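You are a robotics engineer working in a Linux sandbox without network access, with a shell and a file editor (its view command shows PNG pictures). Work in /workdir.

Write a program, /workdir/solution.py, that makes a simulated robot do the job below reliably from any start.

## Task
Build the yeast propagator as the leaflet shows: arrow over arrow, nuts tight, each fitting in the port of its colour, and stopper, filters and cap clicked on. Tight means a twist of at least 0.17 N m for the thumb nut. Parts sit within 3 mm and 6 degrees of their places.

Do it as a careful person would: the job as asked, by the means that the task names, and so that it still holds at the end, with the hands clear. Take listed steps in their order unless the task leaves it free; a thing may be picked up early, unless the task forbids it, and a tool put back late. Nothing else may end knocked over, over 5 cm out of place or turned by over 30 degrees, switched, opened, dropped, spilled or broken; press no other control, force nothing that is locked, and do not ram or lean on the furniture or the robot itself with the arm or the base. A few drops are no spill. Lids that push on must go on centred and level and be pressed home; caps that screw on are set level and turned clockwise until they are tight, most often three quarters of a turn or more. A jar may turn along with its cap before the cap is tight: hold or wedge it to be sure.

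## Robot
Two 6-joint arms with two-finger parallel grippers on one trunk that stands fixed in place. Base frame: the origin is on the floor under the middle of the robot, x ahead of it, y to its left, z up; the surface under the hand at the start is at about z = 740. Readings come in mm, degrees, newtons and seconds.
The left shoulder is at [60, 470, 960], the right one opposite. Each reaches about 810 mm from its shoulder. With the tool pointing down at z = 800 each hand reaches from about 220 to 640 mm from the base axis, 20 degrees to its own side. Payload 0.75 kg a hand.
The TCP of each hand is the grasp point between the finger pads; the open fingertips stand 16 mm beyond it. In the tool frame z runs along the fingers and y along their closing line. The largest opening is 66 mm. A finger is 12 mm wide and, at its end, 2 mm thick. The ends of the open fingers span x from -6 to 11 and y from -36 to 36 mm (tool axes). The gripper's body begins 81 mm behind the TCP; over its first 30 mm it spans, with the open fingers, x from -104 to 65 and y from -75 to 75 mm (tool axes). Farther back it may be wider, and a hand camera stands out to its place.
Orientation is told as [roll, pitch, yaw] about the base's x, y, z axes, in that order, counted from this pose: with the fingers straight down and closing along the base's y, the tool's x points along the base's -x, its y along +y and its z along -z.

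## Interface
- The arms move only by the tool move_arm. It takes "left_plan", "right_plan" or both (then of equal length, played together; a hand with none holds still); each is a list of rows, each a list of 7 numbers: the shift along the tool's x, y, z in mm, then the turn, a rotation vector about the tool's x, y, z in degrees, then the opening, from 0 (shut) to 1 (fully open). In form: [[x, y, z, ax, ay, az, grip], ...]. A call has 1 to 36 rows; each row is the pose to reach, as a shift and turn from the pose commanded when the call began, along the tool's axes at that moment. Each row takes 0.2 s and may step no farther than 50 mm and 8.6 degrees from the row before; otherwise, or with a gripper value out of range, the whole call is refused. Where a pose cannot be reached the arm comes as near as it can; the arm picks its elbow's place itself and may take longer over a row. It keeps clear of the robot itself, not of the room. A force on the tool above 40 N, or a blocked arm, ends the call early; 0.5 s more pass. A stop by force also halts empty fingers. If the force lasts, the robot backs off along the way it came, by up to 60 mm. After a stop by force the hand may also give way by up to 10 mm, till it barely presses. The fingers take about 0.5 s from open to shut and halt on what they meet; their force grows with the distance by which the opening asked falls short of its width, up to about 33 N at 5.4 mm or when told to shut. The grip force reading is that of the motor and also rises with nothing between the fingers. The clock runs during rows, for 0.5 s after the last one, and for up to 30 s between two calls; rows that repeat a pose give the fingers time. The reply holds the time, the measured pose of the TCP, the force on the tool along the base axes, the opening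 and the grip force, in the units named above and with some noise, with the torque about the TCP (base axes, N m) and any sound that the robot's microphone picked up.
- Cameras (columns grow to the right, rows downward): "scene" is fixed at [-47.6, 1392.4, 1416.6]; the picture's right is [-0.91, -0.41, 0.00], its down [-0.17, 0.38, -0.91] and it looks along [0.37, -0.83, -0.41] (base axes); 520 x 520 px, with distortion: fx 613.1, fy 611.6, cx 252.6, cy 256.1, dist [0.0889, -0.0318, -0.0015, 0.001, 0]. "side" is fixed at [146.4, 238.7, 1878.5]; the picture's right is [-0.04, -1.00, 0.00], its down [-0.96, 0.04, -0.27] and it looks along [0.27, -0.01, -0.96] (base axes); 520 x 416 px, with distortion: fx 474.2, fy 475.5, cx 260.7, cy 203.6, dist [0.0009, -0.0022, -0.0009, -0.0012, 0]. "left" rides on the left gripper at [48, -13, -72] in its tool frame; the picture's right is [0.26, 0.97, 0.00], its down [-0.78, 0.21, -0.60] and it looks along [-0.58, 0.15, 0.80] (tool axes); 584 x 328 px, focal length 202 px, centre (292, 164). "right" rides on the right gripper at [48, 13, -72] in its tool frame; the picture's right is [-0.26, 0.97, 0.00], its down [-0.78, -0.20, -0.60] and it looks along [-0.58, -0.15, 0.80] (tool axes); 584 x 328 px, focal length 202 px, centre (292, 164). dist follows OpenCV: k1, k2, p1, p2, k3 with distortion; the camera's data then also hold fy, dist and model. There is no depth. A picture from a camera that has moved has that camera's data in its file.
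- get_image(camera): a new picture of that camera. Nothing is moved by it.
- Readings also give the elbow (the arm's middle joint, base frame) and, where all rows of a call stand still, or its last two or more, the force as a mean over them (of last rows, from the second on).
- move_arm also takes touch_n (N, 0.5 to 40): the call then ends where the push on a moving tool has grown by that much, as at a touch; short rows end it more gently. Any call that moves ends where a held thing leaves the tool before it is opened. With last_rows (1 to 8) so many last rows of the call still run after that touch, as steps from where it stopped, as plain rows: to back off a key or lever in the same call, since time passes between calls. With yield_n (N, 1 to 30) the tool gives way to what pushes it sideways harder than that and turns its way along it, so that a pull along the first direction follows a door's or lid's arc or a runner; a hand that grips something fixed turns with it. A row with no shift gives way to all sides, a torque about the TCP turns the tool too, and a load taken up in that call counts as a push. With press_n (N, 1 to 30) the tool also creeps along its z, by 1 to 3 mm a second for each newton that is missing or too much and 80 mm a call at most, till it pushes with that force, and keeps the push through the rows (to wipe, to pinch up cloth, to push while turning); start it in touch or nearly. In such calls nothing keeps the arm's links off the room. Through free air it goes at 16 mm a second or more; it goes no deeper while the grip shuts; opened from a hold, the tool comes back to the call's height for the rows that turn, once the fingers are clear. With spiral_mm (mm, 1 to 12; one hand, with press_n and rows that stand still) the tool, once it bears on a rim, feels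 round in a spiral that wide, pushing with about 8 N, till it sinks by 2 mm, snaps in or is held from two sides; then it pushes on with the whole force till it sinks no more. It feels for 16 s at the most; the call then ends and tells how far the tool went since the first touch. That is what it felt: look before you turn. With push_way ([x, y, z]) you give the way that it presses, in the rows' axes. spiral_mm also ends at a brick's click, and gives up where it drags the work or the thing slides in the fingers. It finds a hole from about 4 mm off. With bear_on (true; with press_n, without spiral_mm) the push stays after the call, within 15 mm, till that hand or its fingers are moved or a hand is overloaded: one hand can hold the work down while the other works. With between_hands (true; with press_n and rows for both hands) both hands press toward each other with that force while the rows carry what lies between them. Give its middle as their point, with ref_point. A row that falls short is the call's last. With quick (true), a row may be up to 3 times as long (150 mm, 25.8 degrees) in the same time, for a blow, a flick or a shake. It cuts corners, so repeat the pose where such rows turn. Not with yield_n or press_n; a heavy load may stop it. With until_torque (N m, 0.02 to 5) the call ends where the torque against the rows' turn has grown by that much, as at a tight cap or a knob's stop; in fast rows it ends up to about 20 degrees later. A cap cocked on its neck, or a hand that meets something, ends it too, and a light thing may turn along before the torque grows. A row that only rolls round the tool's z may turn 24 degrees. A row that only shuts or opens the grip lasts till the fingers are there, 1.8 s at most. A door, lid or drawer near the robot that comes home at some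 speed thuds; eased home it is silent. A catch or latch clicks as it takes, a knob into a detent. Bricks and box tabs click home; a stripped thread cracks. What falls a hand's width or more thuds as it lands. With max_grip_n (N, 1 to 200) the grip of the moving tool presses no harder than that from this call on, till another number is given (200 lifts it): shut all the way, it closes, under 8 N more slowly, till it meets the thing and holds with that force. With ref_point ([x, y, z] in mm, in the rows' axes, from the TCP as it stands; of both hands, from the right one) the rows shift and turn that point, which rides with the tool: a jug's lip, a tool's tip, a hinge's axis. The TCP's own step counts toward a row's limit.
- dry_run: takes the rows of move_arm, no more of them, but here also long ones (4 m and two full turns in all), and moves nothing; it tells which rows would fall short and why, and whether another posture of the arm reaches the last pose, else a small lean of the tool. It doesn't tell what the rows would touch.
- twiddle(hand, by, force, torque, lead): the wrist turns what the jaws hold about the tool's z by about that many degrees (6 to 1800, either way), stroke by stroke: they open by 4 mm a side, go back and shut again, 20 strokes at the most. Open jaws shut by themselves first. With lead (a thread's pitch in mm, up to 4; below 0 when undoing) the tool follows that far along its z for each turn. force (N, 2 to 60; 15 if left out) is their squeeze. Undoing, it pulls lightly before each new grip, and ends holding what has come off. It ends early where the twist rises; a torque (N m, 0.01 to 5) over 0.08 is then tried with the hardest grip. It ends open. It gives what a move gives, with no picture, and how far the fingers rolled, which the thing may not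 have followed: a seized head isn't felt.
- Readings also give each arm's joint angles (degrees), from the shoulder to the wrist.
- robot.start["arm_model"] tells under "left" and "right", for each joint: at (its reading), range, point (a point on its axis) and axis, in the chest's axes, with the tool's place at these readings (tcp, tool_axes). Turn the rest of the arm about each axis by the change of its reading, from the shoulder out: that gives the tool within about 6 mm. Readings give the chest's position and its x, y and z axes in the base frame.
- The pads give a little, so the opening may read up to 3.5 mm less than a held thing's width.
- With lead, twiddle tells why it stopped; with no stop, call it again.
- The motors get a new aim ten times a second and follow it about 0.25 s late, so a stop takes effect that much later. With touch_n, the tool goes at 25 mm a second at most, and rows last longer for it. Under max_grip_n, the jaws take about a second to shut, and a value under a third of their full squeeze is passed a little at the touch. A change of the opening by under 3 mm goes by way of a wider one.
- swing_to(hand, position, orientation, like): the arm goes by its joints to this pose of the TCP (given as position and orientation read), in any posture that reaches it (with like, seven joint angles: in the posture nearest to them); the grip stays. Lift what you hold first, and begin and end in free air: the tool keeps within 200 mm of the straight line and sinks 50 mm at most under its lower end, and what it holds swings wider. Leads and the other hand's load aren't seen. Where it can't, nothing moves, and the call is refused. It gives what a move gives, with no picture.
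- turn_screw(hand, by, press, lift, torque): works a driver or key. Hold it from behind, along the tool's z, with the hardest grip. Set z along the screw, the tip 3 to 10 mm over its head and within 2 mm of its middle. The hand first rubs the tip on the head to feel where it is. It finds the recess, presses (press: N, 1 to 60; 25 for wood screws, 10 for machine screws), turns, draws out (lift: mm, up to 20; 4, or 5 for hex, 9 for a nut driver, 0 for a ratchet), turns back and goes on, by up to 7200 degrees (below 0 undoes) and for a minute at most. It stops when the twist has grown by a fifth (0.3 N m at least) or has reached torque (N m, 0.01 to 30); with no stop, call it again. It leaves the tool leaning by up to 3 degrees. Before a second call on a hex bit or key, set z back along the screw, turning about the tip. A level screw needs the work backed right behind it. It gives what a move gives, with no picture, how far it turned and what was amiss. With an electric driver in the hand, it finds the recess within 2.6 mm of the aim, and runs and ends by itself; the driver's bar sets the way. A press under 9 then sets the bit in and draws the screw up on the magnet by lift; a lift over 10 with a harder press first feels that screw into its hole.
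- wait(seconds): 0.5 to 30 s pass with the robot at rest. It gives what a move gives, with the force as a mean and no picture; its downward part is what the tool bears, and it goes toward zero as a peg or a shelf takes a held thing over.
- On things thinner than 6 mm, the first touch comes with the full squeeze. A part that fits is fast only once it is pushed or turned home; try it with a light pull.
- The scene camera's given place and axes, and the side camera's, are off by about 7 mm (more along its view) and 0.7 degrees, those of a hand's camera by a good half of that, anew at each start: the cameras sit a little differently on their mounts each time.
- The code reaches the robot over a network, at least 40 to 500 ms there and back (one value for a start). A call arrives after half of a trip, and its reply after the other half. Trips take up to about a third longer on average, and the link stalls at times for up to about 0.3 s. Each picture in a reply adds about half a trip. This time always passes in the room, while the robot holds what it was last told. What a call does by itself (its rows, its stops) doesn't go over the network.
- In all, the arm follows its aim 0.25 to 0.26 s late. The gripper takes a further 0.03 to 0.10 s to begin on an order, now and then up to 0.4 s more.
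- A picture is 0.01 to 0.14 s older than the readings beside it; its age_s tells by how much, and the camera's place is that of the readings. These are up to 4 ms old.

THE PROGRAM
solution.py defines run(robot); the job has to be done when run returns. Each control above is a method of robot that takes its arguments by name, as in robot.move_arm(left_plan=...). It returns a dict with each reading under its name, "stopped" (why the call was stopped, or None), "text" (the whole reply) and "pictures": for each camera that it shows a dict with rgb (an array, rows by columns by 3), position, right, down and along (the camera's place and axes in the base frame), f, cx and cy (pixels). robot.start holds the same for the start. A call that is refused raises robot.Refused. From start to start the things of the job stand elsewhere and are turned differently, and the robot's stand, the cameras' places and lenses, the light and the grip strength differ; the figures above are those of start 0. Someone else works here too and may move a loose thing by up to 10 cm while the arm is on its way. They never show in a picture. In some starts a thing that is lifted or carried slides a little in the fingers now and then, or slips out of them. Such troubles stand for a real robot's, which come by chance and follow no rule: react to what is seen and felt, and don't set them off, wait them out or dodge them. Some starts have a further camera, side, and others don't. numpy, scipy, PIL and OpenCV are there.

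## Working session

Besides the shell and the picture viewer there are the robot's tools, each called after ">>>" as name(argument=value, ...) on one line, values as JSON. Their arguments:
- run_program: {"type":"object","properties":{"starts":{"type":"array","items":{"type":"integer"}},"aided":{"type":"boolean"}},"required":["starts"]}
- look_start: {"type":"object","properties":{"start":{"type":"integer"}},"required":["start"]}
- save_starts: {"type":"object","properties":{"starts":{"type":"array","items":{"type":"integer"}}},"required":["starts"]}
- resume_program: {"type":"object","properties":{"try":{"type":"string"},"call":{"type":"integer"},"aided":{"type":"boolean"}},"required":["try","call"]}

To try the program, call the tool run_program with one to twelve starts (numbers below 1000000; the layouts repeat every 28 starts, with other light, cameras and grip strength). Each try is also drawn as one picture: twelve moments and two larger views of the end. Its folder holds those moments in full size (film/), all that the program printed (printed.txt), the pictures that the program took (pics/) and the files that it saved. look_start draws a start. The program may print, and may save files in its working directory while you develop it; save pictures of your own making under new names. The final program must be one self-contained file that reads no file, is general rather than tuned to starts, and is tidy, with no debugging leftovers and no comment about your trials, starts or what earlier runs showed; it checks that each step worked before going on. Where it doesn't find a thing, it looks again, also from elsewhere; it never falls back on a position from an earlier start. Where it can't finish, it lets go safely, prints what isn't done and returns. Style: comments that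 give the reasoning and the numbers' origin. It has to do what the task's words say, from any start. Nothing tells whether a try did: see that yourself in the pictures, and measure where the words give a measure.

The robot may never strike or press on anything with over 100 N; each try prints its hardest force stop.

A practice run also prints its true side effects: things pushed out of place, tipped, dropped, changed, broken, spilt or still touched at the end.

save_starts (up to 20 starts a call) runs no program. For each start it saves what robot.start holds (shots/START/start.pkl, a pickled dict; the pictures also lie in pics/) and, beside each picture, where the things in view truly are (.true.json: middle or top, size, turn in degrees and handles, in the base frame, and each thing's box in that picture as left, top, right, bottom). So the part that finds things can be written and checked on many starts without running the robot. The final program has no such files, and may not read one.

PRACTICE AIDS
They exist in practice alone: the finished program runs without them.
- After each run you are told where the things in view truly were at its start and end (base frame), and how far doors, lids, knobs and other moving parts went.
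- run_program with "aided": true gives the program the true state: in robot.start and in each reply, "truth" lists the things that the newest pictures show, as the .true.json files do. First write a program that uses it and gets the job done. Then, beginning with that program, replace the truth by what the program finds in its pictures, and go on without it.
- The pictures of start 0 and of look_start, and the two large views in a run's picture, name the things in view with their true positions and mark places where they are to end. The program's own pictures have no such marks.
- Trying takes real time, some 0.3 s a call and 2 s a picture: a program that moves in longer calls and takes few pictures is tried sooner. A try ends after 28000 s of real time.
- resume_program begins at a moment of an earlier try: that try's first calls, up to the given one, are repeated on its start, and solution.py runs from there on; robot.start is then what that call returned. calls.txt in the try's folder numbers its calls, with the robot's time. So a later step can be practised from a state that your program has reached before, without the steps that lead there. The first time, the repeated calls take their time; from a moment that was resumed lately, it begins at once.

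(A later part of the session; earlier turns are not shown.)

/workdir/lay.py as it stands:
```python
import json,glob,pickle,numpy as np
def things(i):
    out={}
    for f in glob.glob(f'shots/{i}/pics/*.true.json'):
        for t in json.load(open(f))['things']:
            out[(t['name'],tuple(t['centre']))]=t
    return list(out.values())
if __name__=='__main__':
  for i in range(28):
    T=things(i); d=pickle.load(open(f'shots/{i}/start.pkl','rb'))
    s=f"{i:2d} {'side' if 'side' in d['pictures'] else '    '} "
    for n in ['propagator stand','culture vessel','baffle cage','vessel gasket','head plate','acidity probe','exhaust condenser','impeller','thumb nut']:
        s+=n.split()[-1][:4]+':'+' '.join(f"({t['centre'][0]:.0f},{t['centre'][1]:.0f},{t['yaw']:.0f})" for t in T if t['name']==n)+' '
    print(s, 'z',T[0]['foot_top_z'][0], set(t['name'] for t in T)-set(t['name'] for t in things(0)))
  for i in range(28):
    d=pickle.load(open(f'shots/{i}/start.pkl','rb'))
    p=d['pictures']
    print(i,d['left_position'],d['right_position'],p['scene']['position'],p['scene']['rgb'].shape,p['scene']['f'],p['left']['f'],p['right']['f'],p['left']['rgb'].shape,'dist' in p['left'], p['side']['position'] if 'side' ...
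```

```bash
cd /workdir; cat src/f_arm.py src/g_rig.py
```

```text
# ---------------------------------------------------------------------------- moving an arm

def eased(count):
    """Shares of a way, up to 1, whose steps are shorter at both ends."""
    shares = np.linspace(0, 1, count + 1)[1:]
    return shares - 0.3 * np.sin(2 * np.pi * shares) / (2 * np.pi)


class Arm(Limb):
    """Moves the true tool. Every joint stays off its command by its sag and its friction, so the
    commands are worked out joint by joint, and the errors that remain are learnt."""
    STIFFNESS = np.array([43, 265, 227, 78, 37, 10.4]) * RAD    # N m a degree

    def __init__(self, rig, side):
        super().__init__(rig.world, side, rig.robot.start)
        self.rig = rig
        self.command = self.reading(rig.robot.start)
        self.opening = OPEN
        self.learnt = self.unloaded = np.zeros((2, 6))
        self.held = None

    @property
    def pose(self):
        return self.tool.pose

    def azimuth(self, point):
        return bearing(point - self.shoulder)

    def solve(self, T, roll=0.0):
        """The readings at which the true tool has the pose T, and the reach that is left over."""
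        q, spare = backward(inverse(self.base.pose) @ T @ inverse(self.tool.local), roll)
        return q - self.chain.offsets, spare

    def reaches(self, T, spare=8):
        q, left = self.solve(T)
        return left > spare and (q > LOWEST).all() and (q < HIGHEST).all()

    def lag(self, q, way):
        """Reading less command, for joints that last rose (way 1), fell (-1) or shall rest (0)."""
        T, _, points = forward(q)
        out = polar(1 / 300, q[0])
        elbow = 0.62 * (points[3] - points[2]) @ out + 0.3 * (T[:3, 3] - points[3]) @ out
        shoulder = points[2] @ out + elbow      # both in proportion to gravity's torque
        rising = self.learnt[0] + (-0.17, 0.03 + 0.15 * shoulder, 0.15 * elbow, -0.22, -0.17, -0.1)
        falling = self.learnt[1] + (0.17, 0.45 + 1.15 * shoulder, 1.5 * elbow, 0.22, 0.17, 0.15)
        return (rising + falling) / 2 + way * (rising - falling) / 2

    def strain(self, q, wrench, point):
        """By how much the commands must lead for a force (N) and torque (N m) at a point."""
        _, axes, points = forward(q + self.chain.offsets)
        levers = (point - carry(self.base.pose, points)) / 1000
        return (axes * (np.cross(levers, wrench[:3]) + wrench[3:])).sum(1) / self.STIFFNESS

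    def call(self, name, **arguments):
        reply = self.rig.call(name, **arguments)
        if reply['stopped']:
            self.command = self.reading(reply)
        return reply

    def swing(self, T):
        """Goes by the joints, in free air. This also makes the command known again."""
        q = self.solve(T)[0]
        self.command = shifted(forward(q - self.lag(q, 0))[0], self.shoulder)
        angles = Rotation.from_matrix((self.command @ DOWN)[:3, :3]).as_euler('xyz', degrees=True)
        self.call('swing_to', hand=self.side, position=self.command[:3, 3].tolist(), orientation=angles.tolist(),
                  like=(np.insert(q, 2, 0) * self.signs).tolist())

    def play(self, commands, **options):
        """Sends commands (joint angles) as rows, within the limits of a row and of a call."""
        poses, former = [], self.command
        for q in commands:
            goal = shifted(forward(q)[0], self.shoulder)
            step = inverse(former) @ goal
            count = int(max(norm(step[:3, 3]) / 48, norm(turn_of(step)) / 8.2)) + 1
            poses += [former @ pose(step[:3, 3] * k / count, turn_of(step) * k / count) for k in range(1, count + 1)]
            former = goal
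        while poses:
            rows, back = [], inverse(self.command)
            while poses and len(rows) < 36 and norm(turn_of(back @ poses[0])) < 170:
                self.command = poses.pop(0)
                step = back @ self.command
                rows.append([*step[:3, 3].tolist(), *turn_of(step).tolist(), float(min(self.opening / OPEN, 1))])
            reply = self.call('move_arm', **{self.side + '_plan': rows}, **options)
            if reply['stopped']:
                raise Trouble(f"the {self.side} arm was stopped: {reply['stopped']}")
        return reply

    def follow(self, path, learn=True, rest=1, push=None, **options):
        """Takes the tool through the poses of a path, a row each. push is a wrench and its point."""
        commands, former, last_way, latest = [], self.chain.q, None, np.zeros(6)
        for T in path:
            q = self.solve(T, former[3] + self.chain.offsets[3])[0]
            way = np.sign(q - former) * (abs(q - former) > 0.03)
            if last_way is None:    # first takes up the friction, so that all joints set off together
                commands.append(former - self.lag(former, way))
            elif not way.any():
                way = last_way
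            commands.append(q - self.lag(q, way))
            former, last_way, latest = q, way, np.where(way, way, latest)
        if push is not None:
            commands = [c + self.strain(q, *push) for c in commands]
        reply = self.play(commands + commands[-1:] * rest, **options)
        miss = self.chain.q - q
        if norm((self.pose - path[-1])[:3, 3]) > 30:
            raise Trouble(f'the {self.side} arm fell short of its goal')
        if learn:
            self.learnt = self.learnt + 0.6 * miss.clip(-0.8, 0.8) * np.array([latest > 0, latest < 0])
        log('follow', self.side, path[-1][:3, 3], 'off', (self.pose - path[-1])[:3, 3], 'way', latest.astype(int), 'miss', miss, 'F', reply[self.side + '_wrist_force'])  # DEBUG
        return reply

    def line(self, start, goal, step=45.0):
        """Poses from start to goal, about step apart and closer at the ends. They turn with the
        waist, so that the arm reaches all of them if it reaches both ends."""
        waists = [self.azimuth(T[:3, 3]) for T in (start, goal)]
        a, b = (spin(Z, -w) @ shifted(T, -self.shoulder) for w, T in zip(waists, (start, goal)))
        turn = turn_of(inverse(a) @ b)
        length = max(norm(goal[:3, 3] - start[:3, 3]), 6 * norm(turn_of(inverse(start) @ goal)))
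        shares = eased(int(1.3 * length / step) + 1)
        return [shifted(spin(Z, waists[0] + s * (waists[1] - waists[0]))
                        @ placed(a @ pose(turn=s * turn), a[:3, 3] + s * (b - a)[:3, 3]), self.shoulder) for s in shares]

    def arc(self, start, goal, step=45.0):
        """Like line, but with all joints turning evenly, which is safe where the wrist is straight."""
        a, b = self.solve(start, self.chain.q[3])[0], self.solve(goal)[0]
        count = int(1.3 * max(norm(goal[:3, 3] - start[:3, 3]), 4 * abs(b - a).max()) / step) + 1
        return [self.base.pose @ forward(a + s * (b - a) + self.chain.offsets)[0] @ self.tool.local for s in eased(count)]

    def move(self, goal, step=45.0, **options):
        return self.follow(self.line(self.pose, goal, step), **options)

    def come_down(self, goal, run=8.0, **options):
        """Reaches a pose from straight above, so that friction holds back the joints the same way
        each time and what was learnt about it applies."""
        top = shifted(goal, max(run, (self.pose - goal)[2, 3] - 4) * Z)
        return self.follow(self.line(self.pose, top, 10) + [top] + self.line(top, goal, 8), **options)

    def settle(self, goal, across, along, tries=3):
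        """Comes down to a pose until the tool is there to within so many mm."""
        for _ in range(tries):
            self.come_down(goal)
            off = (self.pose - goal)[:3, 3]
            if norm(off[:2]) < across and abs(off[2]) < along:
                break

    def grip(self, opening, rest=3, **options):
        """Sets the opening (mm) while the joints rest in the middle of their friction."""
        self.opening, self.learnt = opening, self.unloaded      # the load is about to change
        q = self.chain.q
        return self.play([q - self.lag(q, 0)] * rest, **options)

    def snap(self):
        return self.view(self.rig.robot.get_image(camera=self.side)['pictures'][self.side])


# ---------------------------------------------------------------------------- the table

# The rack's slots: part, shape, colour of its head, height of that colour, length under the head.
RACKED = (('acidity probe', PROBE, 'red', 123, 95), ('oxygen probe', PROBE, 'blue', 123, 95),
          ('temperature probe', PROBE, 'green', 123, 95), ('air pipe', PIPE, None, 0, 98),
          ('sample pipe', PIPE, 'yellow', 119, 98), ('condenser', CONDENSER, 'purple', 155, 22))
# In the order in which they are looked for: the large and plain ones first.
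LOOSE = (('head plate', PLATE), ('stand', STAND), ('gasket', GASKET), ('rack', RACK), ('baffle cage', CAGE),
         ('vessel', VESSEL), ('nut 1', NUT), ('nut 2', NUT), ('nut 3', NUT), ('exhaust filter', EXHAUST_FILTER),
         ('cap', CAP), ('stopper', STOPPER), ('air filter', AIR_FILTER), ('impeller 1', IMPELLER), ('impeller 2', IMPELLER))
# Poses for the first look round: x, y, z, heading, tilt. They turn every joint, to show its offset.
SURVEY = dict(
    left=((330, 330, 1060, 0, 0), (330, 300, 1100, -30, -15), (290, 600, 1050, 10, 0), (440, 520, 1020, 0, 0),
          (400, 420, 1010, 70, 0), (420, 330, 1020, -80, 0), (420, 280, 1020, 25, 20), (440, 180, 1030, 0, 10),
          (400, 60, 1010, -50, 15), (300, 100, 1010, -20, 0)),
    right=((300, -300, 1030, 10, 0), (430, -250, 1010, 0, 10), (520, -150, 1010, 15, 20), (420, -80, 1010, -10, 15),
           (380, -180, 1000, 100, 0), (330, 0, 1000, 70, 15), (380, -100, 1000, -40, 0), (290, -120, 1040, 20, 0),
           (320, -200, 1100, 45, -15)))
PARKED = dict(left=hand((290, 520, 1080), 10), right=hand((290, -330, 1080), 30))


class Rig:
    """Both arms and the parts on the table: finding them, and moving among them."""

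    def __init__(self, robot):
        self.robot, self.world = robot, World()
        self.left, self.right = Arm(self, 'left'), Arm(self, 'right')
        self.both = self.left, self.right
        self.reply = robot.start
        self.parts = {}
        for name, shape in LOOSE:
            self.parts[name] = Thing(self.world, name, shape, None, np.eye(4), spread())
        for slot, (name, shape, _, _, length) in enumerate(RACKED):
            self.parts[name] = Thing(self.world, name, shape, self.parts['rack'],
                                     pose((slot * SLOT_PITCH, 0, RACK_TOP - length)), spread(0.3, 0, 0.3, 0))
        self.stand = self.parts['stand']

    def call(self, name, **arguments):
        self.reply = getattr(self.robot, name)(**arguments)
        self.note()
        return self.reply

    def note(self):
        for arm in self.world.arms:
            arm.note(self.reply)

    def look(self, arms, *wary):
        """Takes pictures and learns from them. Gives the share of the first wary thing's edges
        that match."""
        views = [arm.snap() for arm in arms]
        keep(self, (views, wary))  # DEBUG
        shares = study(views, wary)
        log('look', ''.join(a.side[0] for a in arms), ' '.join(f'{t.name}:{s:.2f}' for t, s in shares.items() if t in wary or s < .4))  # DEBUG
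        return shares.get(wary[0], 0.0) if wary else 0.0

    def riders(self, thing):
        """All parts that sit on a thing."""
        return [r for t in self.parts.values() if t.parent is thing for r in [t] + self.riders(t)]

    def locate(self, plan, thing, near=None):
        if thing.shape is RACK:
            heads = [(slot, colour, height) for slot, (name, _, colour, height, _) in enumerate(RACKED) if colour]
            looks = [ring(colour, height, 0, 6, 1 / len(heads), at=(slot * SLOT_PITCH, 0)) for slot, colour, height in heads]
        else:
            looks = LOOKS[thing.shape]
        found = plan.locate(thing, looks, self.riders(thing), near)
        if found:
            thing.play = spread(0, 3 * any(r[5].any() for r in looks), 4, 0)
        return found

    def survey(self):
        """Looks all over the table, calibrates the arms and finds the parts."""
        views = []
        for arm in (self.right, self.left):
            arm.swing(PARKED[arm.side])
        for arm in (self.left, self.right):
            for x, y, z, heading, tilt in SURVEY[arm.side]:
                arm.move(hand((x, y, z), heading, tilt), rest=2)
                views.append(arm.snap())
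            arm.move(PARKED[arm.side])
        keep(self, views)  # DEBUG
        self.calibrate(views)

    def calibrate(self, views):
        for arm in self.world.arms:
            own = [view for view in views if view.arm is arm]
            balance(arm, own)
            for view in own[:4]:
                view.recall()
                view.fit(arm.tips)
        agree(self.world, views)
        rough = self.world.cov.copy()
        plan = Plan(views)
        missing = [name for name, _ in LOOSE if not self.locate(plan, self.parts[name])]
        # Now that all edges are paired, everything is learnt once more from all of them together.
        self.world.cov = rough
        for thing in self.world.things:
            thing.doubt(thing.play / 4)
        for view in views:
            view.recall()
            study([view])
        self.note()
        return missing

    # ------------------------------------------------------------------------ keeping clear

    def obstacles(self, arm, skip=()):
        """Points on everything that the arm's gripper and load must not touch."""
        other = self.left if arm is self.right else self.right
        solids = [(t.shape, t.pose) for t in self.world.things if t is not arm.held and t not in skip]
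        solids += other.gripper(other.pose, other.width) + [(LENS, other.pose)]
        return np.vstack([carry(T, shape.skin) for shape, T in solids])

    @staticmethod
    def clearance(arm, T, width, points, load=None):
        """The least gap between the gripper at pose T, with a load, and the points or the table."""
        solids = arm.gripper(T, width) + [(LENS, T)] + ([(load.shape, T @ load.local)] if load else [])
        least = 50.0
        for shape, P in solids:
            near = points[norm(points - carry(P, shape.middle), axis=1) < shape.size + least]
            least = min(least, shape.gaps(carry(inverse(P), near)).min(initial=least))
        return least

    def travel(self, arm, goal):
        """Goes to a pose, rising on the way as far as it takes to clear everything."""
        start, points = arm.pose, self.obstacles(arm)
        gap = functools.partial(self.clearance, arm, width=max(arm.width, arm.opening), points=points, load=arm.held)
        needed = min(20, gap(start) - 2, gap(goal) - 2)
        best = None
        for height in [0, *np.arange(min(start[2, 3], goal[2, 3]) + 30, 1200, 30)]:
            up, over = (self.raised(arm, T, height) if T[2, 3] < height else T for T in (start, goal))
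            least = min(map(gap, arm.line(start, up, 25) + arm.arc(up, over, 25) + arm.line(over, goal, 25)))
            if best is None or least > best[0]:
                best = least, up, over
            if least >= needed:
                break
        least, up, over = best
        log('travel', arm.side, height, round(needed), round(least))  # DEBUG
        if least < min(needed, 3) - 3:
            raise Trouble(f'the {arm.side} arm finds no free way')
        arm.follow(arm.line(start, up) + arm.arc(up, over) + [over] + arm.line(over, goal), rest=2)
        if arm.held is None and least > 8:
            arm.unloaded = (arm.unloaded + arm.learnt) / 2

    @staticmethod
    def raised(arm, T, height):
        """The pose at another height, drawn in towards the shoulder until the arm reaches it."""
        T = placed(T, (*T[:2, 3], height))
        for _ in range(40):
            if arm.reaches(T):
                break
            T = shifted(T, polar(-5, arm.azimuth(T[:3, 3])))
        return T
```

```bash
cd /workdir; cat src/h_hands.py; cat harness.py build.py exp1.py exp2.py lg show.py solution.py
```

```text
# ---------------------------------------------------------------------------- handling parts

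class Hold:
    """A way to hold an upright part: at a height on its axis, or on its rim at a radius, with the
    fingertips reaching depth beyond that point. width is the part's thickness there."""

    def __init__(self, height, depth, width, tilts, radius=0.0):
        self.height, self.depth, self.width, self.tilts, self.radius = height, depth, width, tilts, radius
        self.opening = width + 12
        self.point = np.array([3.5 - 0.07 * depth, 0, 16 - depth])     # on the pads' middle line

    def tool(self, heading, tilt, side=1):
        """The tool's pose in the part's axes."""
        return hand(self.height * Z, heading, tilt) @ pose(side * self.radius * Y - self.point)


STEEP = (0, 10, 18, 25, 32)
HOLDS = {
    VESSEL: Hold(102, 18, 7, (0, 10), radius=65.5), CAGE: Hold(66, 16, 8, (0, 8, 15)),
    IMPELLER: Hold(23, 6.5, 18, (0, 8, 15)), GASKET: Hold(9, 6, 12, (0, 10), radius=63),
    PLATE: Hold(20, 10, 28, STEEP), NUT: Hold(17, 8, 25, STEEP), STOPPER: Hold(20, 6, 17.2, STEEP),
    EXHAUST_FILTER: Hold(21, 8, 38, STEEP), AIR_FILTER: Hold(21, 8, 30, STEEP), CAP: Hold(13, 7, 16.4, STEEP),
    PROBE: Hold(115, 11, 17.8, STEEP[1:]), PIPE: Hold(112, 9, 17.8, STEEP[1:]), CONDENSER: Hold(62, 12, 26.4, STEEP[1:])}
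# For a handover the right hand holds a fitting's head low from the side, and the left takes the rest.
GIVING = {PROBE: Hold(106, 6, 17.8, (75,)), PIPE: Hold(107.5, 5, 17.8, (73,)), CONDENSER: Hold(33, 10, 26.4, (75,))}
TAKING = {PROBE: Hold(120, 6, 17.8, (28,)), PIPE: Hold(119.5, 4, 17.8, (28,)), CONDENSER: Hold(62, 12, 26.4, (28,))}
PERIODS = {PLATE: 360, CAGE: 90, IMPELLER: 60}      # the turn after which a part looks the same


class Hands(Rig):
    """Picks parts up and puts them down, guided by the cameras."""

    def cost(self, arm, T, lift, width, points):
        """How awkward it is to come down to a tool pose from lift above it."""
        top = shifted(T, lift * Z)
        if not (arm.reaches(T) and arm.reaches(top)):
            return np.inf
        gap = min(self.clearance(arm, shifted(T, h * Z), width, points) for h in (0, 25))
        (q, spare), (q_top, _) = arm.solve(T), arm.solve(top)
        # A straight elbow or wrist makes the arm imprecise.
        return (abs(wrap(heading_of(T) - arm.azimuth(T[:3, 3]))) / 40 + max(0, 9 - gap) ** 2 / 6
                + max(0, 30 - spare) ** 2 / 50 + max(0, 20 - min(abs(q[4]), abs(q_top[4]))) / 3)

    def choose(self, arm, thing, hold, lift, seat=None, drop=0):
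        """The best tool pose in the part's axes for lifting it, and for bringing it down to a seat."""
        points = self.obstacles(arm, skip=[thing])
        headings = np.arange(-180, 180, 10)
        period = PERIODS.get(thing.shape, 10)
        options = []
        for tilt, side in itertools.product(hold.tilts, (1, -1) if hold.radius else (1,)):
            tools = [hold.tool(heading, tilt, side) for heading in headings]
            costs = np.array([self.cost(arm, thing.pose @ T, lift, hold.opening, points) for T in tools])
            if seat is not None and np.isfinite(costs).any():
                there = np.array([self.cost(arm, seat @ T, drop, hold.width + 8, points) for T in tools])
                costs += np.min([np.roll(there, k // 10) for k in range(0, 360, period)], 0)
            options.append((costs.min() + tilt / 10, tools[costs.argmin()]))
            if min(o[0] for o in options) < tilt / 10 + 1:
                break
        log('choose', arm.side, thing.name, [o[0] for o in options])  # DEBUG
        return min(options, key=lambda o: o[0])

    def close(self, arm, thing, hold):
        """Shuts the fingers, and hangs the part on the tool if they have met it."""
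        arm.grip(0, rest=4)
        log('closed', arm.side, thing.name, arm.width, self.reply[arm.side + '_grasp_force'], 'at', carry(inverse(arm.pose) @ thing.pose, hold.height * Z) - hold.point)  # DEBUG
        if not hold.width - 4.5 < arm.width < hold.width + 1.5:
            raise Trouble(f'the fingers closed to {arm.width} mm on the {thing.name}')
        # The pads turn the part's axis square to their closing line and centre it between them.
        local = inverse(arm.pose) @ thing.pose
        point = carry(local, hold.height * Z)
        local = pose(turn=X * np.arcsin(local[1, 2]) / RAD * np.sign(local[2, 2])) @ shifted(local, -point)
        point[1] = np.sign(point[1]) * hold.radius
        pads = arm.pose @ pose(hold.point)
        if thing.shape is VESSEL:   # it swings until its wall, 4 mm inside the flange, meets a fingertip
            local, point = spin(X, 10 * np.sign(point[1])) @ shifted(local, point - hold.point), hold.point
        thing.attach(arm.tool, spread(), arm.pose @ shifted(local, point))
        rim = hold.radius > 0
        thing.doubt(thing.about(pads, (2 if rim else 0.3, 1, 1 if rim else 0.3, 0.7, 0.5 if rim else 0.15, 0.7)))
        thing.play = thing.about(pads, (3 if rim else 0.5, 5, 2 if rim else 0.5, 3, 0.5, 4))
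        arm.held, arm.hold, arm.firm = thing, hold, arm.width

    def take(self, arm, thing, hold, tool, lift):
        """Grips a part at a tool pose in its axes, and lifts it."""
        arm.opening = hold.opening
        for height in (70, 25):
            above = shifted(thing.pose @ tool, height * Z)
            self.travel(arm, above if arm.reaches(above) else self.raised(arm, above, above[2, 3]))
            if self.look([arm], thing) < MATCH:
                raise Trouble(f'the {thing.name} is not where it was')
        arm.settle(thing.pose @ tool, 1.5, 1.5)
        self.close(arm, thing, hold)
        arm.move(shifted(arm.pose, lift * Z), 15)
        self.look([arm], thing)

    def hand_over(self, thing):
        """Passes a fitting from the right hand to the left. They face each other, since their bodies
        would meet in any other pose."""
        left, right, hold = self.left, self.right, TAKING[thing.shape]
        tool = inverse(thing.local)
        yaw = 90 - heading_of(tool)
        self.travel(right, pose((340, 0, TABLE + 50 + (76 if thing.shape is CONDENSER else 0)), Z * yaw) @ tool)
        self.look([right], thing)
        tool = hold.tool(heading_of(inverse(thing.local)) + 180, hold.tilts[0])
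        left.opening = hold.opening
        for back in (50, 18):
            self.travel(left, thing.pose @ tool @ pose(-back * Z))
            self.look(self.both, thing)
        left.settle(thing.pose @ tool, 1.0, 0.8)
        self.look(self.both, thing)
        self.close(left, thing, hold)
        right.held = None
        right.grip(hold.opening + 6)
        right.move(right.pose @ pose(-50 * Z), 20)
        self.look(self.both, thing)

    def watch(self, height):
        """Points the right camera at the stand from the side, to see a height above the table."""
        arm, centre = self.right, self.stand.pose[:3, 3]
        azimuth = arm.azimuth(centre)
        for away in range(160, 330, 10):
            T = hand(centre - polar(away, azimuth) + (height + 45) * Z, azimuth + 10, 50)
            if arm.reaches(T) and self.clearance(arm, T, OPEN, self.obstacles(arm)) > 25:
                break
        log('watch', away)  # DEBUG
        arm.opening = OPEN
        self.travel(arm, T)

    def park(self, arm):
        if norm((arm.pose - PARKED[arm.side])[:3, 3]) > 30:
            self.travel(arm, PARKED[arm.side])

    def turned_seat(self, arm, parent, local, drop):
        """Of the poses in which the held part looks the same on its seat, the handiest."""
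        thing, points = arm.held, self.obstacles(arm)
        seats = [local @ spin(Z, yaw) for yaw in range(0, 360, PERIODS.get(thing.shape, 10))]
        costs = [self.cost(arm, parent.pose @ seat @ inverse(thing.local), drop, arm.width + 8, points) for seat in seats]
        log('seat', thing.name, min(costs))  # DEBUG
        return seats[np.argmin(costs)]

    @staticmethod
    def over(arm, parent, seat, height):
        """The tool's pose that holds its part at a height over a seat."""
        return parent.pose @ shifted(seat, height * Z) @ inverse(arm.held.local)

    @staticmethod
    def offset(thing, parent, seat):
        """A part's pose relative to its seat."""
        return inverse(parent.pose @ seat) @ thing.pose

    def report(self, thing, parent, seat):  # DEBUG
        T = self.offset(thing, parent, seat); e = thing.effect(thing.pose[:3, 3]) - parent.effect(thing.pose[:3, 3])  # DEBUG
        log('OFFSET', thing.name, T[:3, 3], turn_of(T), 'sd', np.sqrt(np.diag(e @ self.world.cov @ e.T)), 'w', self.left.width)  # DEBUG

    def let_go(self, arm, parent, back):
        thing = arm.held
        arm.grip(arm.hold.width + 9)
        thing.attach(parent, spread(1, 1, 1, 1))
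        arm.held = None
        arm.move(shifted(arm.pose, back * Z), 15)

    def free_spot(self, thing):
        """A place on the table, clear of other things, that both hands reach."""
        points = np.vstack([carry(t.pose, t.shape.skin) for t in self.world.things if t is not thing])
        spots = np.mgrid[290:400:15, -30:170:15, TABLE:TABLE + 1].reshape(3, -1).T
        gaps = np.array([norm(points[:, :2] - spot[:2], axis=1).min() for spot in spots])
        far = np.max([norm(spots - self.left.shoulder, axis=1), norm(spots - self.right.shoulder, axis=1) - 60], 0)
        return pose(spots[(gaps.clip(0, 65) - far / 5).argmax()])

    def relay(self, thing, hold):
        """The right hand sets a part down where the left one reaches it well."""
        arm, spot = self.right, self.free_spot(thing)
        self.park(self.left)
        cost, tool = self.choose(arm, thing, hold, 45, spot, 45)
        self.take(arm, thing, hold, tool, 45)
        table = Frame(World(), None, np.eye(4), spread())
        seat = self.turned_seat(arm, table, spot, 45)
        self.travel(arm, self.over(arm, table, seat, 25))
        self.look([arm], thing)
        arm.come_down(self.over(arm, table, seat, 6))
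        arm.move(self.over(arm, table, seat, -1.5), 3, learn=False)
        self.let_go(arm, None, 45)
        thing.attach(None, spread(0, 1, 1, 0), placed(seat, (*thing.pose[:2, 3], TABLE)))
        thing.play = spread(0, 3, 4, 0)
        self.look([arm], thing)
        self.park(arm)
"""Development wrapper: logs, snapshots and checkpoints around core."""
import os,sys,io,pickle,time,traceback,json,types
os.environ.setdefault('OMP_NUM_THREADS','1')
import numpy as np, cv2
import core as c
cv2.setNumThreads(1)
np.set_printoptions(precision=2,suppress=True,linewidth=220)
def names():
    d={id(v):k for k,v in vars(c).items() if isinstance(v,c.Shape)}
    return d
class P(pickle.Pickler):
    N=None
    def persistent_id(s,o):
        if isinstance(o,c.Shape): return ('shape',names()[id(o)])
        if isinstance(o,Proxy): return ('robot',)
        if isinstance(o,np.ndarray) and o.ndim==3 and o.shape[0]>200 and o.shape[2]==3:
            return ('png',cv2.imencode('.png',o)[1].tobytes()) if o.dtype==np.uint8 else ('none',)
class U(pickle.Unpickler):
    robot=None
    def persistent_load(s,p):
        if p[0]=='shape': return getattr(c,p[1])
        if p[0]=='robot': return s.robot
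        if p[0]=='png': return cv2.imdecode(np.frombuffer(p[1],np.uint8),cv2.IMREAD_UNCHANGED)
def dump(o,f):
    with open(f,'wb') as h: P(h).dump(o)
def load(f,robot=None):
    with open(f,'rb') as h:
        u=U(h); u.robot=robot; return u.load()
def fmt(a):
    if isinstance(a,(float,np.floating)): return f'{a:.2f}'
    if isinstance(a,(list,tuple)): return '['+' '.join(map(fmt,a))+']'
    return str(a)
class Proxy:
    def __init__(s,robot,n=0):
        s.r=robot; s.n=n; s.start=robot.start; s.Refused=robot.Refused; s.f=open('log.txt','a'); s.t=0; s.calls=[]; s.t0=time.time()
    def log(s,*a): s.f.write(f'{s.n:4d} '+' '.join(map(fmt,a))+'\n'); s.f.flush()
    def __getattr__(s,name):
        def call(**kw):
            try: o=getattr(s.r,name)(**kw)
            except s.Refused as e:
                s.log('REFUSED',name,e); s.n+=1; raise
            s.n+=1; s.t=o.get('t',s.t)
            s.calls.append((s.n,name,kw,{k:v for k,v in o.items() if k!='pictures'}))
            extra=[l for l in o.get('text','').split('\n') if l and not l.startswith(('t:','left_','right_','chest','left joints','right joints'))] if name!='get_image' else []
            if extra: s.log('TEXT',name,' | '.join(extra)[:400])
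            return o
        return call
def run(robot,main,resume=None):
    os.makedirs('snap',exist_ok=True)
    px=Proxy(robot,resume[1] if resume else 0)
    c.log=px.log
    def keep(rig,what):
        if isinstance(what,str):
            px.log('CHECKPOINT',what,'t',px.t,'real',round(time.time()-px.t0)); dump(rig,f'snap/ck{px.n:04d}.pkl')
        else: dump((rig,what),f'snap/{px.n:04d}.pkl')
    c.keep=keep
    job=load(f'/workdir/runs/{resume[0]}/snap/ck{resume[1]:04d}.pkl',px) if resume else None
    try: main(px,job)
    except Exception:
        px.log(traceback.format_exc()); print(traceback.format_exc()[-500:])
    finally:
        px.log('END t',px.t,'real',round(time.time()-px.t0)); pickle.dump(px.calls,open('calls.pkl','wb'))
import glob,sys
def source(): return ''.join(open(f).read() for f in sorted(glob.glob('/workdir/src/[a-z]_*.py')))
def final(): return ''.join(l for l in source().splitlines(True) if '# DEBUG' not in l)
if __name__=='__main__':
    open('/workdir/core.py','w').write(source())
    if 'final' in sys.argv: open('/workdir/solution.py','w').write(final())
import core as c, numpy as np
from core import *
def hover(job,name,parent,local,mouth,lift,watch,early=0):
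    t=job.parts[name]; arm=job.left; h=HOLDS[t.shape]
    job.park(job.right)
    cost,tool=job.choose(arm,t,h,lift,parent.pose@shifted(local,early*Z),mouth+10-early)
    if cost>8 and not h.radius and t.shape not in (PLATE,):
        job.relay(t,h)
        cost,tool=job.choose(arm,t,h,lift,parent.pose@shifted(local,early*Z),mouth+10-early)
    job.take(arm,t,h,tool,lift)
    c.log('inhand',inverse(t.local)[:3,3]-tool[:3,3],turn_of(t.local@tool))
    seat=shifted(job.turned_seat(arm,parent,shifted(local,early*Z),mouth+10-early),-early*Z)
    job.travel(arm,job.over(arm,parent,seat,mouth+25))
    job.watch(watch)
    for hh in (mouth+12,mouth+4):
        job.look(job.both,t); job.report(t,parent,seat)
        arm.come_down(job.over(arm,parent,seat,hh))
    job.look(job.both,t); job.report(t,parent,seat)
    return t,arm,seat
def put(job,name,parent,local,mouth,lift,watch,early=0,deep=-3):
    t,arm,seat=hover(job,name,parent,local,mouth,lift,watch,early)
    arm.move(job.over(arm,parent,seat,max(early,mouth-8)),4,learn=False); job.report(t,parent,seat)
    arm.move(job.over(arm,parent,seat,early or deep),8,learn=False); job.report(t,parent,seat)
    job.look(job.both,t); job.report(t,parent,seat)
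    job.let_go(arm,parent,45)
    t.attach(parent,spread(.5,2,1,1.5),parent.pose@seat); t.play=spread(2,3,2,5)
    job.look(job.both,t); job.report(t,parent,seat)
    c.keep(job,name)
def main(robot,job):
    P=job.parts
    put(job,'impeller 2',P['baffle cage'],pose(40*Z,-15*Z),40,40,170)
    put(job,'gasket',job.stand,pose(131*Z),12,50,170)
    put(job,'head plate',job.stand,pose(143*Z),20,50,170,deep=-6)
from exp1 import *
def show(job,tag,*a):
    r=job.reply; c.log(tag,*a,'z',job.left.pose[2,3],'F',r['left_wrist_force'],'T',r['left_wrist_torque'][2],'w',r['left_grip_width'],r['stopped'])
def main(robot,job):
    P=job.parts; plate=P['head plate']; arm=job.left; t=arm.held; hold=arm.hold
    seat=pose(STUDS[1]+6.2*Z)
    z=job.offset(t,plate,seat)[2,3]
    az=arm.azimuth(arm.pose[:3,3])
    def tool(h,z): return plate.pose@shifted(seat,z*Z)@hold.tool(h-turn_of(plate.pose)[2],0)
    h=heading_of(arm.pose); total=0
    for stroke in range(9):
        while h>az-110:
            hs=np.linspace(h,h-55,8)[1:]; h=hs[-1]; total+=55
            arm.follow([tool(x,z-2) for x in hs],learn=False)
            lag=wrap(heading_of(arm.pose)-h); show(job,'turn',total,'lag',lag,(arm.pose-tool(h,z))[:3,3])
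        arm.grip(hold.width+10)
        if arm.held: t.attach(plate,spread(.3,0,.3,1),plate.pose@shifted(seat,z*Z)); arm.held=None; t.play=spread(2,0,1,3)
        hs=np.linspace(h,az+110,30)[1:]; h=hs[-1]
        arm.follow([tool(x,z) for x in hs])
        job.look(job.both,t); job.report(t,plate,seat); z=job.offset(t,plate,seat)[2,3]
        arm.grip(0,rest=4)
        if lag>2: 
            if job.__dict__.get('once'): break
            job.once=1
#!/bin/bash
# lg run [from] [to] : compact log
f=$(ls -d /workdir/runs/$1*/ | head -1)log.txt
awk -v a=${2:-0} -v b=${3:-99999} '($1+0>=a && $1+0<=b) || $1+0==0' $f | sed -E 's/ way \[[^]]*\] miss \[[^]]*\]//; s/\[ +/[/g; s/  +/ /g; s/ \]/]/g; s/([0-9]\.[0-9])0/\1/g' | cut -c1-${W:-200}
"""show.py run call[,call..] [crop:thing] : snapshots with the model drawn over them"""
import sys,glob,harness,numpy as np,cv2
import core as c
from tools import sheet
from dv import crop
def get(run,n,study=True):
    f=glob.glob(f'runs/{run}*/snap/{n:04d}.pkl'); k=-1
    if not f: f=glob.glob(f'runs/{run}*/snap/{n+1:04d}.pkl'); k=0
    rig,x=harness.load(f[0]); vs,wary=x if isinstance(x,tuple) else ([x],())
    for v in vs: v.__dict__.pop('image',None)
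    if study: rig.shares=c.study(vs,wary)
    return rig,vs[k]
def overlay(v,s=1.5,gain=130,box=None,dots=True):
    im=(v.balanced(0.2)[...,::-1]*gain).clip(0,255).astype(np.uint8); im=cv2.resize(im,None,fx=s,fy=s,interpolation=cv2.INTER_CUBIC)
    for t in v.world.things if dots else []:
        if len(t.shape.edges) and c.carry(c.inverse(v.arm.camera.pose),t.middle)[2]>-t.shape.size:
            for p in v.edge_points(t,t.pose,v.arm.camera.pose)[0]: cv2.circle(im,tuple(np.round(((p+.5)*s-.5)*16).astype(int)),12,(0,255,255) if t.parent not in [a.tool for a in v.world.arms] else (255,0,255),-1,cv2.LINE_AA,4)
    if box: im=im[int(box[1]*s):int(box[3]*s),int(box[0]*s):int(box[2]*s)]
    return im
if __name__=='__main__':
    run=sys.argv[1]; ns=[int(x) for x in sys.argv[2].split(',')]; o=dict(a.split('=') for a in sys.argv[3:]); ims=[]; lab=[]
    for n in ns:
        rig,v=get(run,n,int(o.get('study',1)))
        for dots in {'0':[0],'1':[1],'2':[0,1]}[o.get('dots','1')]:
            if 'crop' in o: ims.append(crop(v,rig.parts[o['crop']],int(o.get('size',380)),things=v.world.things,dots=dots,rad=float(o.get('rad',0)) or None,pad=float(o.get('pad',1.15))))
            else: ims.append(overlay(v,float(o.get('s',1.3)),box=eval(o.get('box','None')),dots=dots))
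            lab.append(f'{n} {v.arm.side}')
    sheet(ims,'v/a.png',int(o.get('cols',4 if 'crop' in o else 2)),1,lab)
import sys; sys.path.insert(0,'/workdir')
import harness, exp2
def run(robot): harness.run(robot,exp2.main,('016_start0',238))
```

```bash
cd /workdir; ls start0 start0/pics runs; cat start0/pics/000_scene.true.json 2>/dev/null | head -c 3000; cat tools.py dv.py; ls runs/017*; tail -5 runs/017*/log.txt; df -h /workdir | tail -1
```

```text
runs:
002_start1
004_start0
005_start0
006_start0
007_start0
008_start0
008_start1
008_start10
008_start12
008_start2
008_start22
008_start23
008_start24
008_start26
008_start3
008_start7
008_start8
009_start0
010_start0
011_start0
011_start22
011_start7
011_start8
012_start0
013_start0
014_start0
015_start0
016_start0
017_start0

start0:
pics

start0/pics:
000_left.json
000_left.png
000_right.json
000_right.png
000_scene.json
000_scene.png
000_side.json
000_side.png
import cv2, numpy as np, pickle, json, glob, os
def up(src,dst,box=None,s=3):
    im=cv2.imread(src) if isinstance(src,str) else src
    if box: im=im[box[1]:box[3],box[0]:box[2]]
    cv2.imwrite(dst,cv2.resize(im,None,fx=s,fy=s,interpolation=cv2.INTER_CUBIC))
def sheet(files,dst,cols=3,s=1,labels=None):
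    ims=[cv2.imread(f) if isinstance(f,str) else f for f in files]
    ims=[cv2.resize(i,None,fx=s,fy=s,interpolation=cv2.INTER_CUBIC if s>1 else cv2.INTER_AREA) for i in ims]
    h=max(i.shape[0] for i in ims); w=max(i.shape[1] for i in ims)
    rows=(len(ims)+cols-1)//cols
    out=np.zeros((rows*h,cols*w,3),np.uint8)
    for k,i in enumerate(ims):
        r,c=divmod(k,cols); out[r*h:r*h+i.shape[0],c*w:c*w+i.shape[1]]=i
        lab=labels[k] if labels else (os.path.basename(files[k]) if isinstance(files[k],str) else str(k))
        cv2.putText(out,str(lab),(c*w+3,r*h+14),0,0.5,(0,255,255),1)
    cv2.imwrite(dst,out)
def load(run):
    return pickle.load(open((glob.glob(f'runs/{run}/log.pkl') or glob.glob(f'runs/{run}*/log.pkl'))[0],'rb'))
def pics(log,cam=None):
    return [(i,c,p) for i,d in enumerate(log) for c,p in d['pictures'].items() if cam in(None,c) and i>0]
def bgr(p): return np.ascontiguousarray(p['rgb'][...,::-1])
def plot(series,dst,w=620,h=300,cols=3):
    ims=[]
    for name,xs,yss in series:
        im=np.full((h,w,3),255,np.uint8); xs=np.asarray(xs,float); yss=np.atleast_2d(np.asarray(yss,float))
        x0,x1,y0,y1=xs.min(),xs.max(),yss.min(),yss.max(); y1+=1e-9
        for ys,col in zip(yss,[(200,0,0),(0,0,220),(0,150,0),(0,0,0),(200,0,200),(0,160,200)]):
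            P=np.stack([40+(xs-x0)/(x1-x0)*(w-50),h-20-(ys-y0)/(y1-y0)*(h-45)],-1).astype(np.int32)
            cv2.polylines(im,[P],False,col,1,cv2.LINE_AA)
            for p in P: cv2.circle(im,tuple(map(int,p)),2,col,-1)
        if y0<0<y1: y=int(h-20+y0/(y1-y0)*(h-45)); cv2.line(im,(40,y),(w,y),(170,170,170))
        cv2.putText(im,f'{name} x {x0:.2f}..{x1:.2f} y {y0:.2f}..{y1:.2f}',(40,14),0,.5,(0,0,0)); ims.append(im)
    sheet(ims,dst,cols,1,['']*len(ims))
import core as c, numpy as np, time
from tools import *
import lay
np.set_printoptions(precision=2,suppress=True,linewidth=200)
def survey(run):
    L=load(run); w=c.World(); st=L[0]
    A={h:c.Limb(w,h,st) for h in('left','right')}; V={}
    for i,h,p in pics(L):
        for a in A.values(): a.note(L[i]['last'])
        V[i]=A[h].view(p)
    for a in A.values(): c.balance(a,[v for v in V.values() if v.arm is a])
    return w,A,V
def params(a):
    m=c.inverse(a.mount)@a.camera.local
    return f"{a.side} dq{a.chain.offsets} base{a.base.local[:3,3]-a.shoulder}{c.turn_of(a.base.local)} cam{a.camera.local[:3,3]-a.mount[:3,3]}{c.turn_of(m)}"
def overlay(v,things=None,s=2,gain=130):
    v.recall(); im=(v.balanced(0.3)[...,::-1]*gain).clip(0,255).astype(np.uint8); im=cv2.resize(im,None,fx=s,fy=s,interpolation=cv2.INTER_CUBIC)
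    for t in things or v.world.things:
        if len(t.shape.edges):
            u,n,m,k=v.edge_points(t,t.pose,v.arm.camera.pose)
            for p in u: cv2.circle(im,tuple(np.round(((p+.5)*s-.5)*16).astype(int)),10,(0,255,255),-1,cv2.LINE_AA,4)
    for sh,T in v.arm.gripper(v.arm.tool.pose,v.arm.width)[1:]:
        P=c.carry(T,sh.skin); P=P[c.carry(c.inverse(v.arm.camera.pose),P)[:,2]>10]
        for p in v.pixels(P,v.arm.camera.pose): 
            if abs(p).max()<2000: cv2.circle(im,tuple(np.round(((p+.5)*s-.5)*16).astype(int)),12,(0,0,255),-1,cv2.LINE_AA,4)
    return im
ORDER=[('stand',c.STAND),('plate',c.PLATE),('gasket',c.GASKET),('rack',c.RACK),('cage',c.CAGE),('vessel',c.VESSEL),('nut',c.NUT),('nut',c.NUT),('nut',c.NUT),('exf',c.EXHAUST_FILTER),('cap',c.CAP),('stopper',c.STOPPER),('airf',c.AIR_FILTER),('imp',c.IMPELLER),('imp',c.IMPELLER)]
TN=dict(stand='propagator stand',plate='head plate',gasket='vessel gasket',rack='acidity probe',cage='baffle cage',vessel='culture vessel',nut='thumb nut',imp='impeller')
def detect(w,V,s=None):
    P=c.Plan(V); out=''
    for n,sh in ORDER:
        lk=c.rack_looks(c.SLOTS)[0] if sh is c.RACK else c.LOOKS[sh]
        fr=P.free(sh,w.things); sc,T=P.best(lk,fr)
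        t=c.Thing(w,n,sh,None,T,c.spread(0,3 if sh in(c.STAND,c.PLATE,c.RACK,c.CAGE) else 0,4,0))
        if s is not None:
            s2=P.best(lk,P.free(sh,w.things))[0]
            e=min([np.hypot(*(T[:2,3]-x['centre'][:2])) for x in lay.things(s) if x['name']==TN.get(n)],default=0)
            out+=f' {n} {sc:.2f}/{s2:.2f}({e:.0f})'
        if sh is c.RACK:
            for k,(nm,f) in enumerate(zip(c.SLOTS,[c.PROBE]*3+[c.PIPE]*2+[c.CONDENSER])):
                c.Thing(w,nm,f,t,c.pose((46*k,0,{c.PROBE:13,c.PIPE:10,c.CONDENSER:86}[f])),c.spread(.2,0,.3,0))
    return out
def crop(v,t,size=400,things=None,pad=1.15,gain=130,dots=True,rad=None):
    v.recall(); cam=v.arm.camera.pose
    P=v.pixels(c.carry(t.pose,t.shape.skin),cam); P=P.clip(0,v.limits)
    cen=(P.min(0)+P.max(0))/2; r=rad or max((P.max(0)-P.min(0)).max()/2*pad,12); s=size/2/r
    M=np.array([[s,0,size/2-cen[0]*s],[0,s,size/2-cen[1]*s]])
    im=(v.balanced(0.2)[...,::-1]*gain).clip(0,255).astype(np.uint8); im=cv2.warpAffine(im,M,(size,size),flags=cv2.INTER_CUBIC)
    for k in (things or [t]) if dots else []:
        if len(k.shape.edges):
            u=v.edge_points(k,k.pose,cam)[0]
            for p in u: cv2.circle(im,tuple(np.round((M@[*p,1])*16).astype(int)),16,(0,0,255) if k is t else (255,255,0),-1,cv2.LINE_AA,4)
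    return im
def closest(V,t,n,arm=None):
    out=[]
    for i,v in V.items():
        if arm and v.arm.side!=arm: continue
        v.recall(); cam=v.arm.camera.pose; P=c.carry(t.pose,t.shape.skin)
        ok=v.shows(v.pixels(P,cam))&(c.carry(c.inverse(cam),P)[:,2]>10)
        if ok.any(): ok[ok]=v.unhidden(P[ok],cam[:3,3],[k for k in v.world.things if k is not t and k is not t.parent])
        out.append((ok.mean()**2/np.linalg.norm(t.middle-cam[:3,3]),i))
    return [i for _,i in sorted(out,reverse=True)[:n]]
def rect(v,T,x0,x1,y0,y1,size=460,grid=5,gain=130):
    """picture resampled on the plane z=0 of pose T"""
    v.recall(); s=size/max(x1-x0,y1-y0); gx,gy=np.meshgrid(x0+(np.arange(int((x1-x0)*s))+.5)/s,y1-(np.arange(int((y1-y0)*s))+.5)/s)
    u=v.pixels(c.carry(T,np.stack([gx,gy,0*gx],-1)),v.arm.camera.pose).astype(np.float32)
    im=cv2.remap((v.balanced(0.2)[...,::-1]*gain).clip(0,255).astype(np.uint8),u,None,cv2.INTER_CUBIC)
    for x in range(int(np.ceil(x0/grid))*grid,int(x1)+1,grid):
        for y in range(int(np.ceil(y0/grid))*grid,int(y1)+1,grid): cv2.circle(im,(int((x-x0)*s),int((y1-y)*s)),1,(0,0,255),-1)
        if x%(2*grid)==0: cv2.putText(im,str(x),(int((x-x0)*s)-8,im.shape[0]-4),0,.4,(0,255,255))
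    for y in range(int(np.ceil(y0/grid/2))*2*grid,int(y1)+1,2*grid): cv2.putText(im,str(y),(0,int((y1-y)*s)+4),0,.4,(0,255,255))
    return im
calls.pkl
calls.txt
film
film.png
log.txt
pics
printed.txt
snap
solution.py
 320 turn 1870 lag 0.60 [-0.43  1.56  1.2 ] z 917.03 F [3.60 -1.20 -0.20] T 0.05 w 23.70 None
 323 follow left [463.82 335.28 915.82] off [-1.42  0.35  1.06] way [ 1 -1  1 -1 -1 -1] miss [-0.07 -0.27  0.19  0.11  0.18  0.11] F [6.60 -3.00 -0.10]
 325 look lr impeller 2:0.15 nut 2:0.78 impeller 1:0.29
 325 OFFSET nut 2 [-0.55  0.47  0.16] [ 0.09 -0.34  0.  ] sd [0.25 0.26 0.   0.1  0.11 0.15] w 34.70
 326 END t 589.80 real 361
/dev/vda        252G  2.0G   80G   3% /
```

View /workdir/start0/pics/000_side.png

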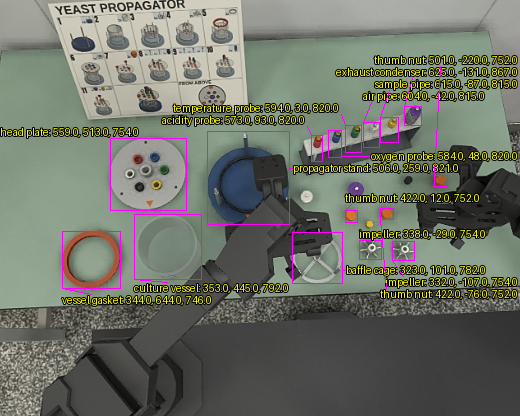

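```bash
cd /workdir; ls runs/017*/pics | wc -l; ls runs/017*/pics | head -20; awk '{print $2,$3}' runs/017*/calls.txt | awk '{print $NF}' | sort | uniq -c | sort -rn | head; tail -8 runs/017*/calls.txt | cut -c1-150; grep -h "CHECKPOINT\|END" runs/01[1-7]*/log.txt; ./lg 017 295 326
```

```text
38
282_right.json
282_right.png
289_left.json
289_left.png
290_right.json
290_right.png
300_left.json
300_left.png
301_right.json
301_right.png
311_left.json
311_left.png
312_right.json
312_right.png
321_left.json
321_left.png
322_right.json
322_right.png
332_left.json
332_left.png
    326 s
319 575.7 s move_arm
320 578.4 s move_arm
321 579.7 s move_arm
322 585.1 s move_arm
323 587.4 s move_arm
324 587.6 s get_image
325 588.0 s get_image
326 589.8 s move_arm
  42 CHECKPOINT survey t 78.50 real 93
  42 END t 78.50 real 93
  42 CHECKPOINT survey t 76.60 real 92
  42 END t 76.60 real 92
  42 CHECKPOINT survey t 74.80 real 89
  42 END t 74.80 real 89
  42 CHECKPOINT survey t 75.20 real 88
  42 END t 75.20 real 88
  54 CHECKPOINT taken t 100.00 real 23
  73 END t 126.80 real 62
  69 CHECKPOINT vessel t 116.10 real 46
  71 END t 119.80 real 49
  69 CHECKPOINT vessel t 115.50 real 47
  96 CHECKPOINT baffle cage t 160.50 real 92
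 127 CHECKPOINT impeller 1 t 211.30 real 149
 127 END t 211.30 real 149
 156 CHECKPOINT impeller 2 t 261.20 real 37
 183 CHECKPOINT gasket t 307.40 real 73
 210 CHECKPOINT head plate t 350.20 real 108
 210 END t 350.20 real 108
 238 CHECKPOINT on stud t 398.10 real 38
 248 END t 564.50 real 249
 326 END t 589.80 real 361
 295 look lr impeller 2:0.28 nut 2:0.83 impeller 1:0.3
 295 OFFSET nut 2 [-0.53 0.48 1.98] [0.13 -0.41 0.] sd [0.24 0.26 0. 0.1 0.11 0.16] w 35.5
 297 follow left [466.26 334.07 915.01] off [-0.84 0.82 3.78] F [-11.6 2.7 5.5]
 297 turn 1265 lag -0.03 [-0.84 0.82 1.78] z 918.79 F [-11.6 2.7 5.5] T 0.01 w 23.4 None
 298 follow left [466.67 331.38 915.02] off [-0.99 1.08 3.86] F [-2.1 0.5 3.0]
 298 turn 1320 lag 0.33 [-0.99 1.08 1.86] z 918.88 F [-2.1 0.5 3.0] T 0.08 w 23.4 None
 299 follow left [464.71 329.51 915.02] off [-1.02 1.32 3.39] F [3.2 -0.4 0.9]
 299 turn 1375 lag 0.36 [-1.02 1.32 1.39] z 918.41 F [3.2 -0.4 0.9] T 0.04 w 23.4 None
 300 follow left [462.05 330.04 915.02] off [-1.04 1.15 3.31] F [4.7 -0.7 0.8]
 300 turn 1430 lag 0.49 [-1.04 1.15 1.31] z 918.33 F [4.7 -0.7 0.8] T 0.08 w 23.4 None
 303 follow left [463.83 335.27 917.01] off [-1.12 0.87 0.76] F [6.8 -2.3 0.0]
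 305 look lr impeller 2:0.31 nut 2:0.8 impeller 1:0.29
 305 OFFSET nut 2 [-0.53 0.49 1.38] [0.13 -0.37 0.] sd [0.24 0.27 0. 0.1 0.11 0.15] w 35.5
 307 follow left [466.26 334.07 914.42] off [-0.37 1. 3.05] F [-9.0 3.7 6.0]
 307 turn 1485 lag 0.27 [-0.37 1. 1.05] z 917.47 F [-9.0 3.7 6.0] T 0.01 w 23.4 None
 308 follow left [466.68 331.39 914.43] off [-0.78 0.87 2.95] F [-3.1 0.9 1.6]
 308 turn 1540 lag 0.23 [-0.78 0.87 0.95] z 917.38 F [-3.1 0.9 1.6] T 0.06 w 23.4 None
 309 follow left [464.71 329.51 914.43] off [-1. 0.92 3.] F [6.5 -2.0 -0.7]
 309 turn 1595 lag 0.47 [-1. 0.91 1.] z 917.43 F [6.5 -2.0 -0.7] T 0.02 w 23.4 None
 310 follow left [462.05 330.04 914.43] off [-1.04 0.94 2.7] F [7.4 -2.9 0.7]
 310 turn 1650 lag 0.4 [-1.04 0.94 0.7] z 917.13 F [7.4 -2.9 0.7] T 0.02 w 23.4 None
 313 follow left [463.83 335.28 916.42] off [-0.62 -0.04 1.76] F [7.3 -2.6 -0.7]
 315 look lr impeller 2:0.23 nut 2:0.79 impeller 1:0.3
 315 OFFSET nut 2 [-0.56 0.49 0.77] [0.11 -0.36 0.] sd [0.25 0.27 0. 0.1 0.11 0.16] w 35.6
 317 follow left [466.26 334.07 913.82] off [-1.22 0.39 3.89] F [-8.2 3.1 6.7]
 317 turn 1705 lag 0.28 [-1.22 0.39 1.89] z 917.7 F [-8.2 3.1 6.7] T 0.03 w 23.8 None
 318 follow left [466.67 331.39 913.82] off [-1.48 1.36 3.74] F [-5.3 1.4 2.4]
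 318 turn 1760 lag 0.73 [-1.48 1.36 1.74] z 917.56 F [-5.3 1.4 2.4] T 0.03 w 23.7 None
 319 follow left [464.71 329.51 913.83] off [-1.11 2.11 3.57] F [5.3 -2.0 2.1]
 319 turn 1815 lag 0.76 [-1.11 2.11 1.57] z 917.39 F [5.3 -2.0 2.1] T 0.05 w 23.7 None
 320 follow left [462.05 330.04 913.83] off [-0.43 1.56 3.2] F [3.6 -1.2 -0.2]
 320 turn 1870 lag 0.6 [-0.43 1.56 1.2] z 917.03 F [3.6 -1.2 -0.2] T 0.05 w 23.7 None
 323 follow left [463.82 335.28 915.82] off [-1.42 0.35 1.06] F [6.6 -3.0 -0.1]
 325 look lr impeller 2:0.15 nut 2:0.78 impeller 1:0.29
 325 OFFSET nut 2 [-0.55 0.47 0.16] [0.09 -0.34 0.] sd [0.25 0.26 0. 0.1 0.11 0.15] w 34.7
 326 END t 589.8 real 361
```

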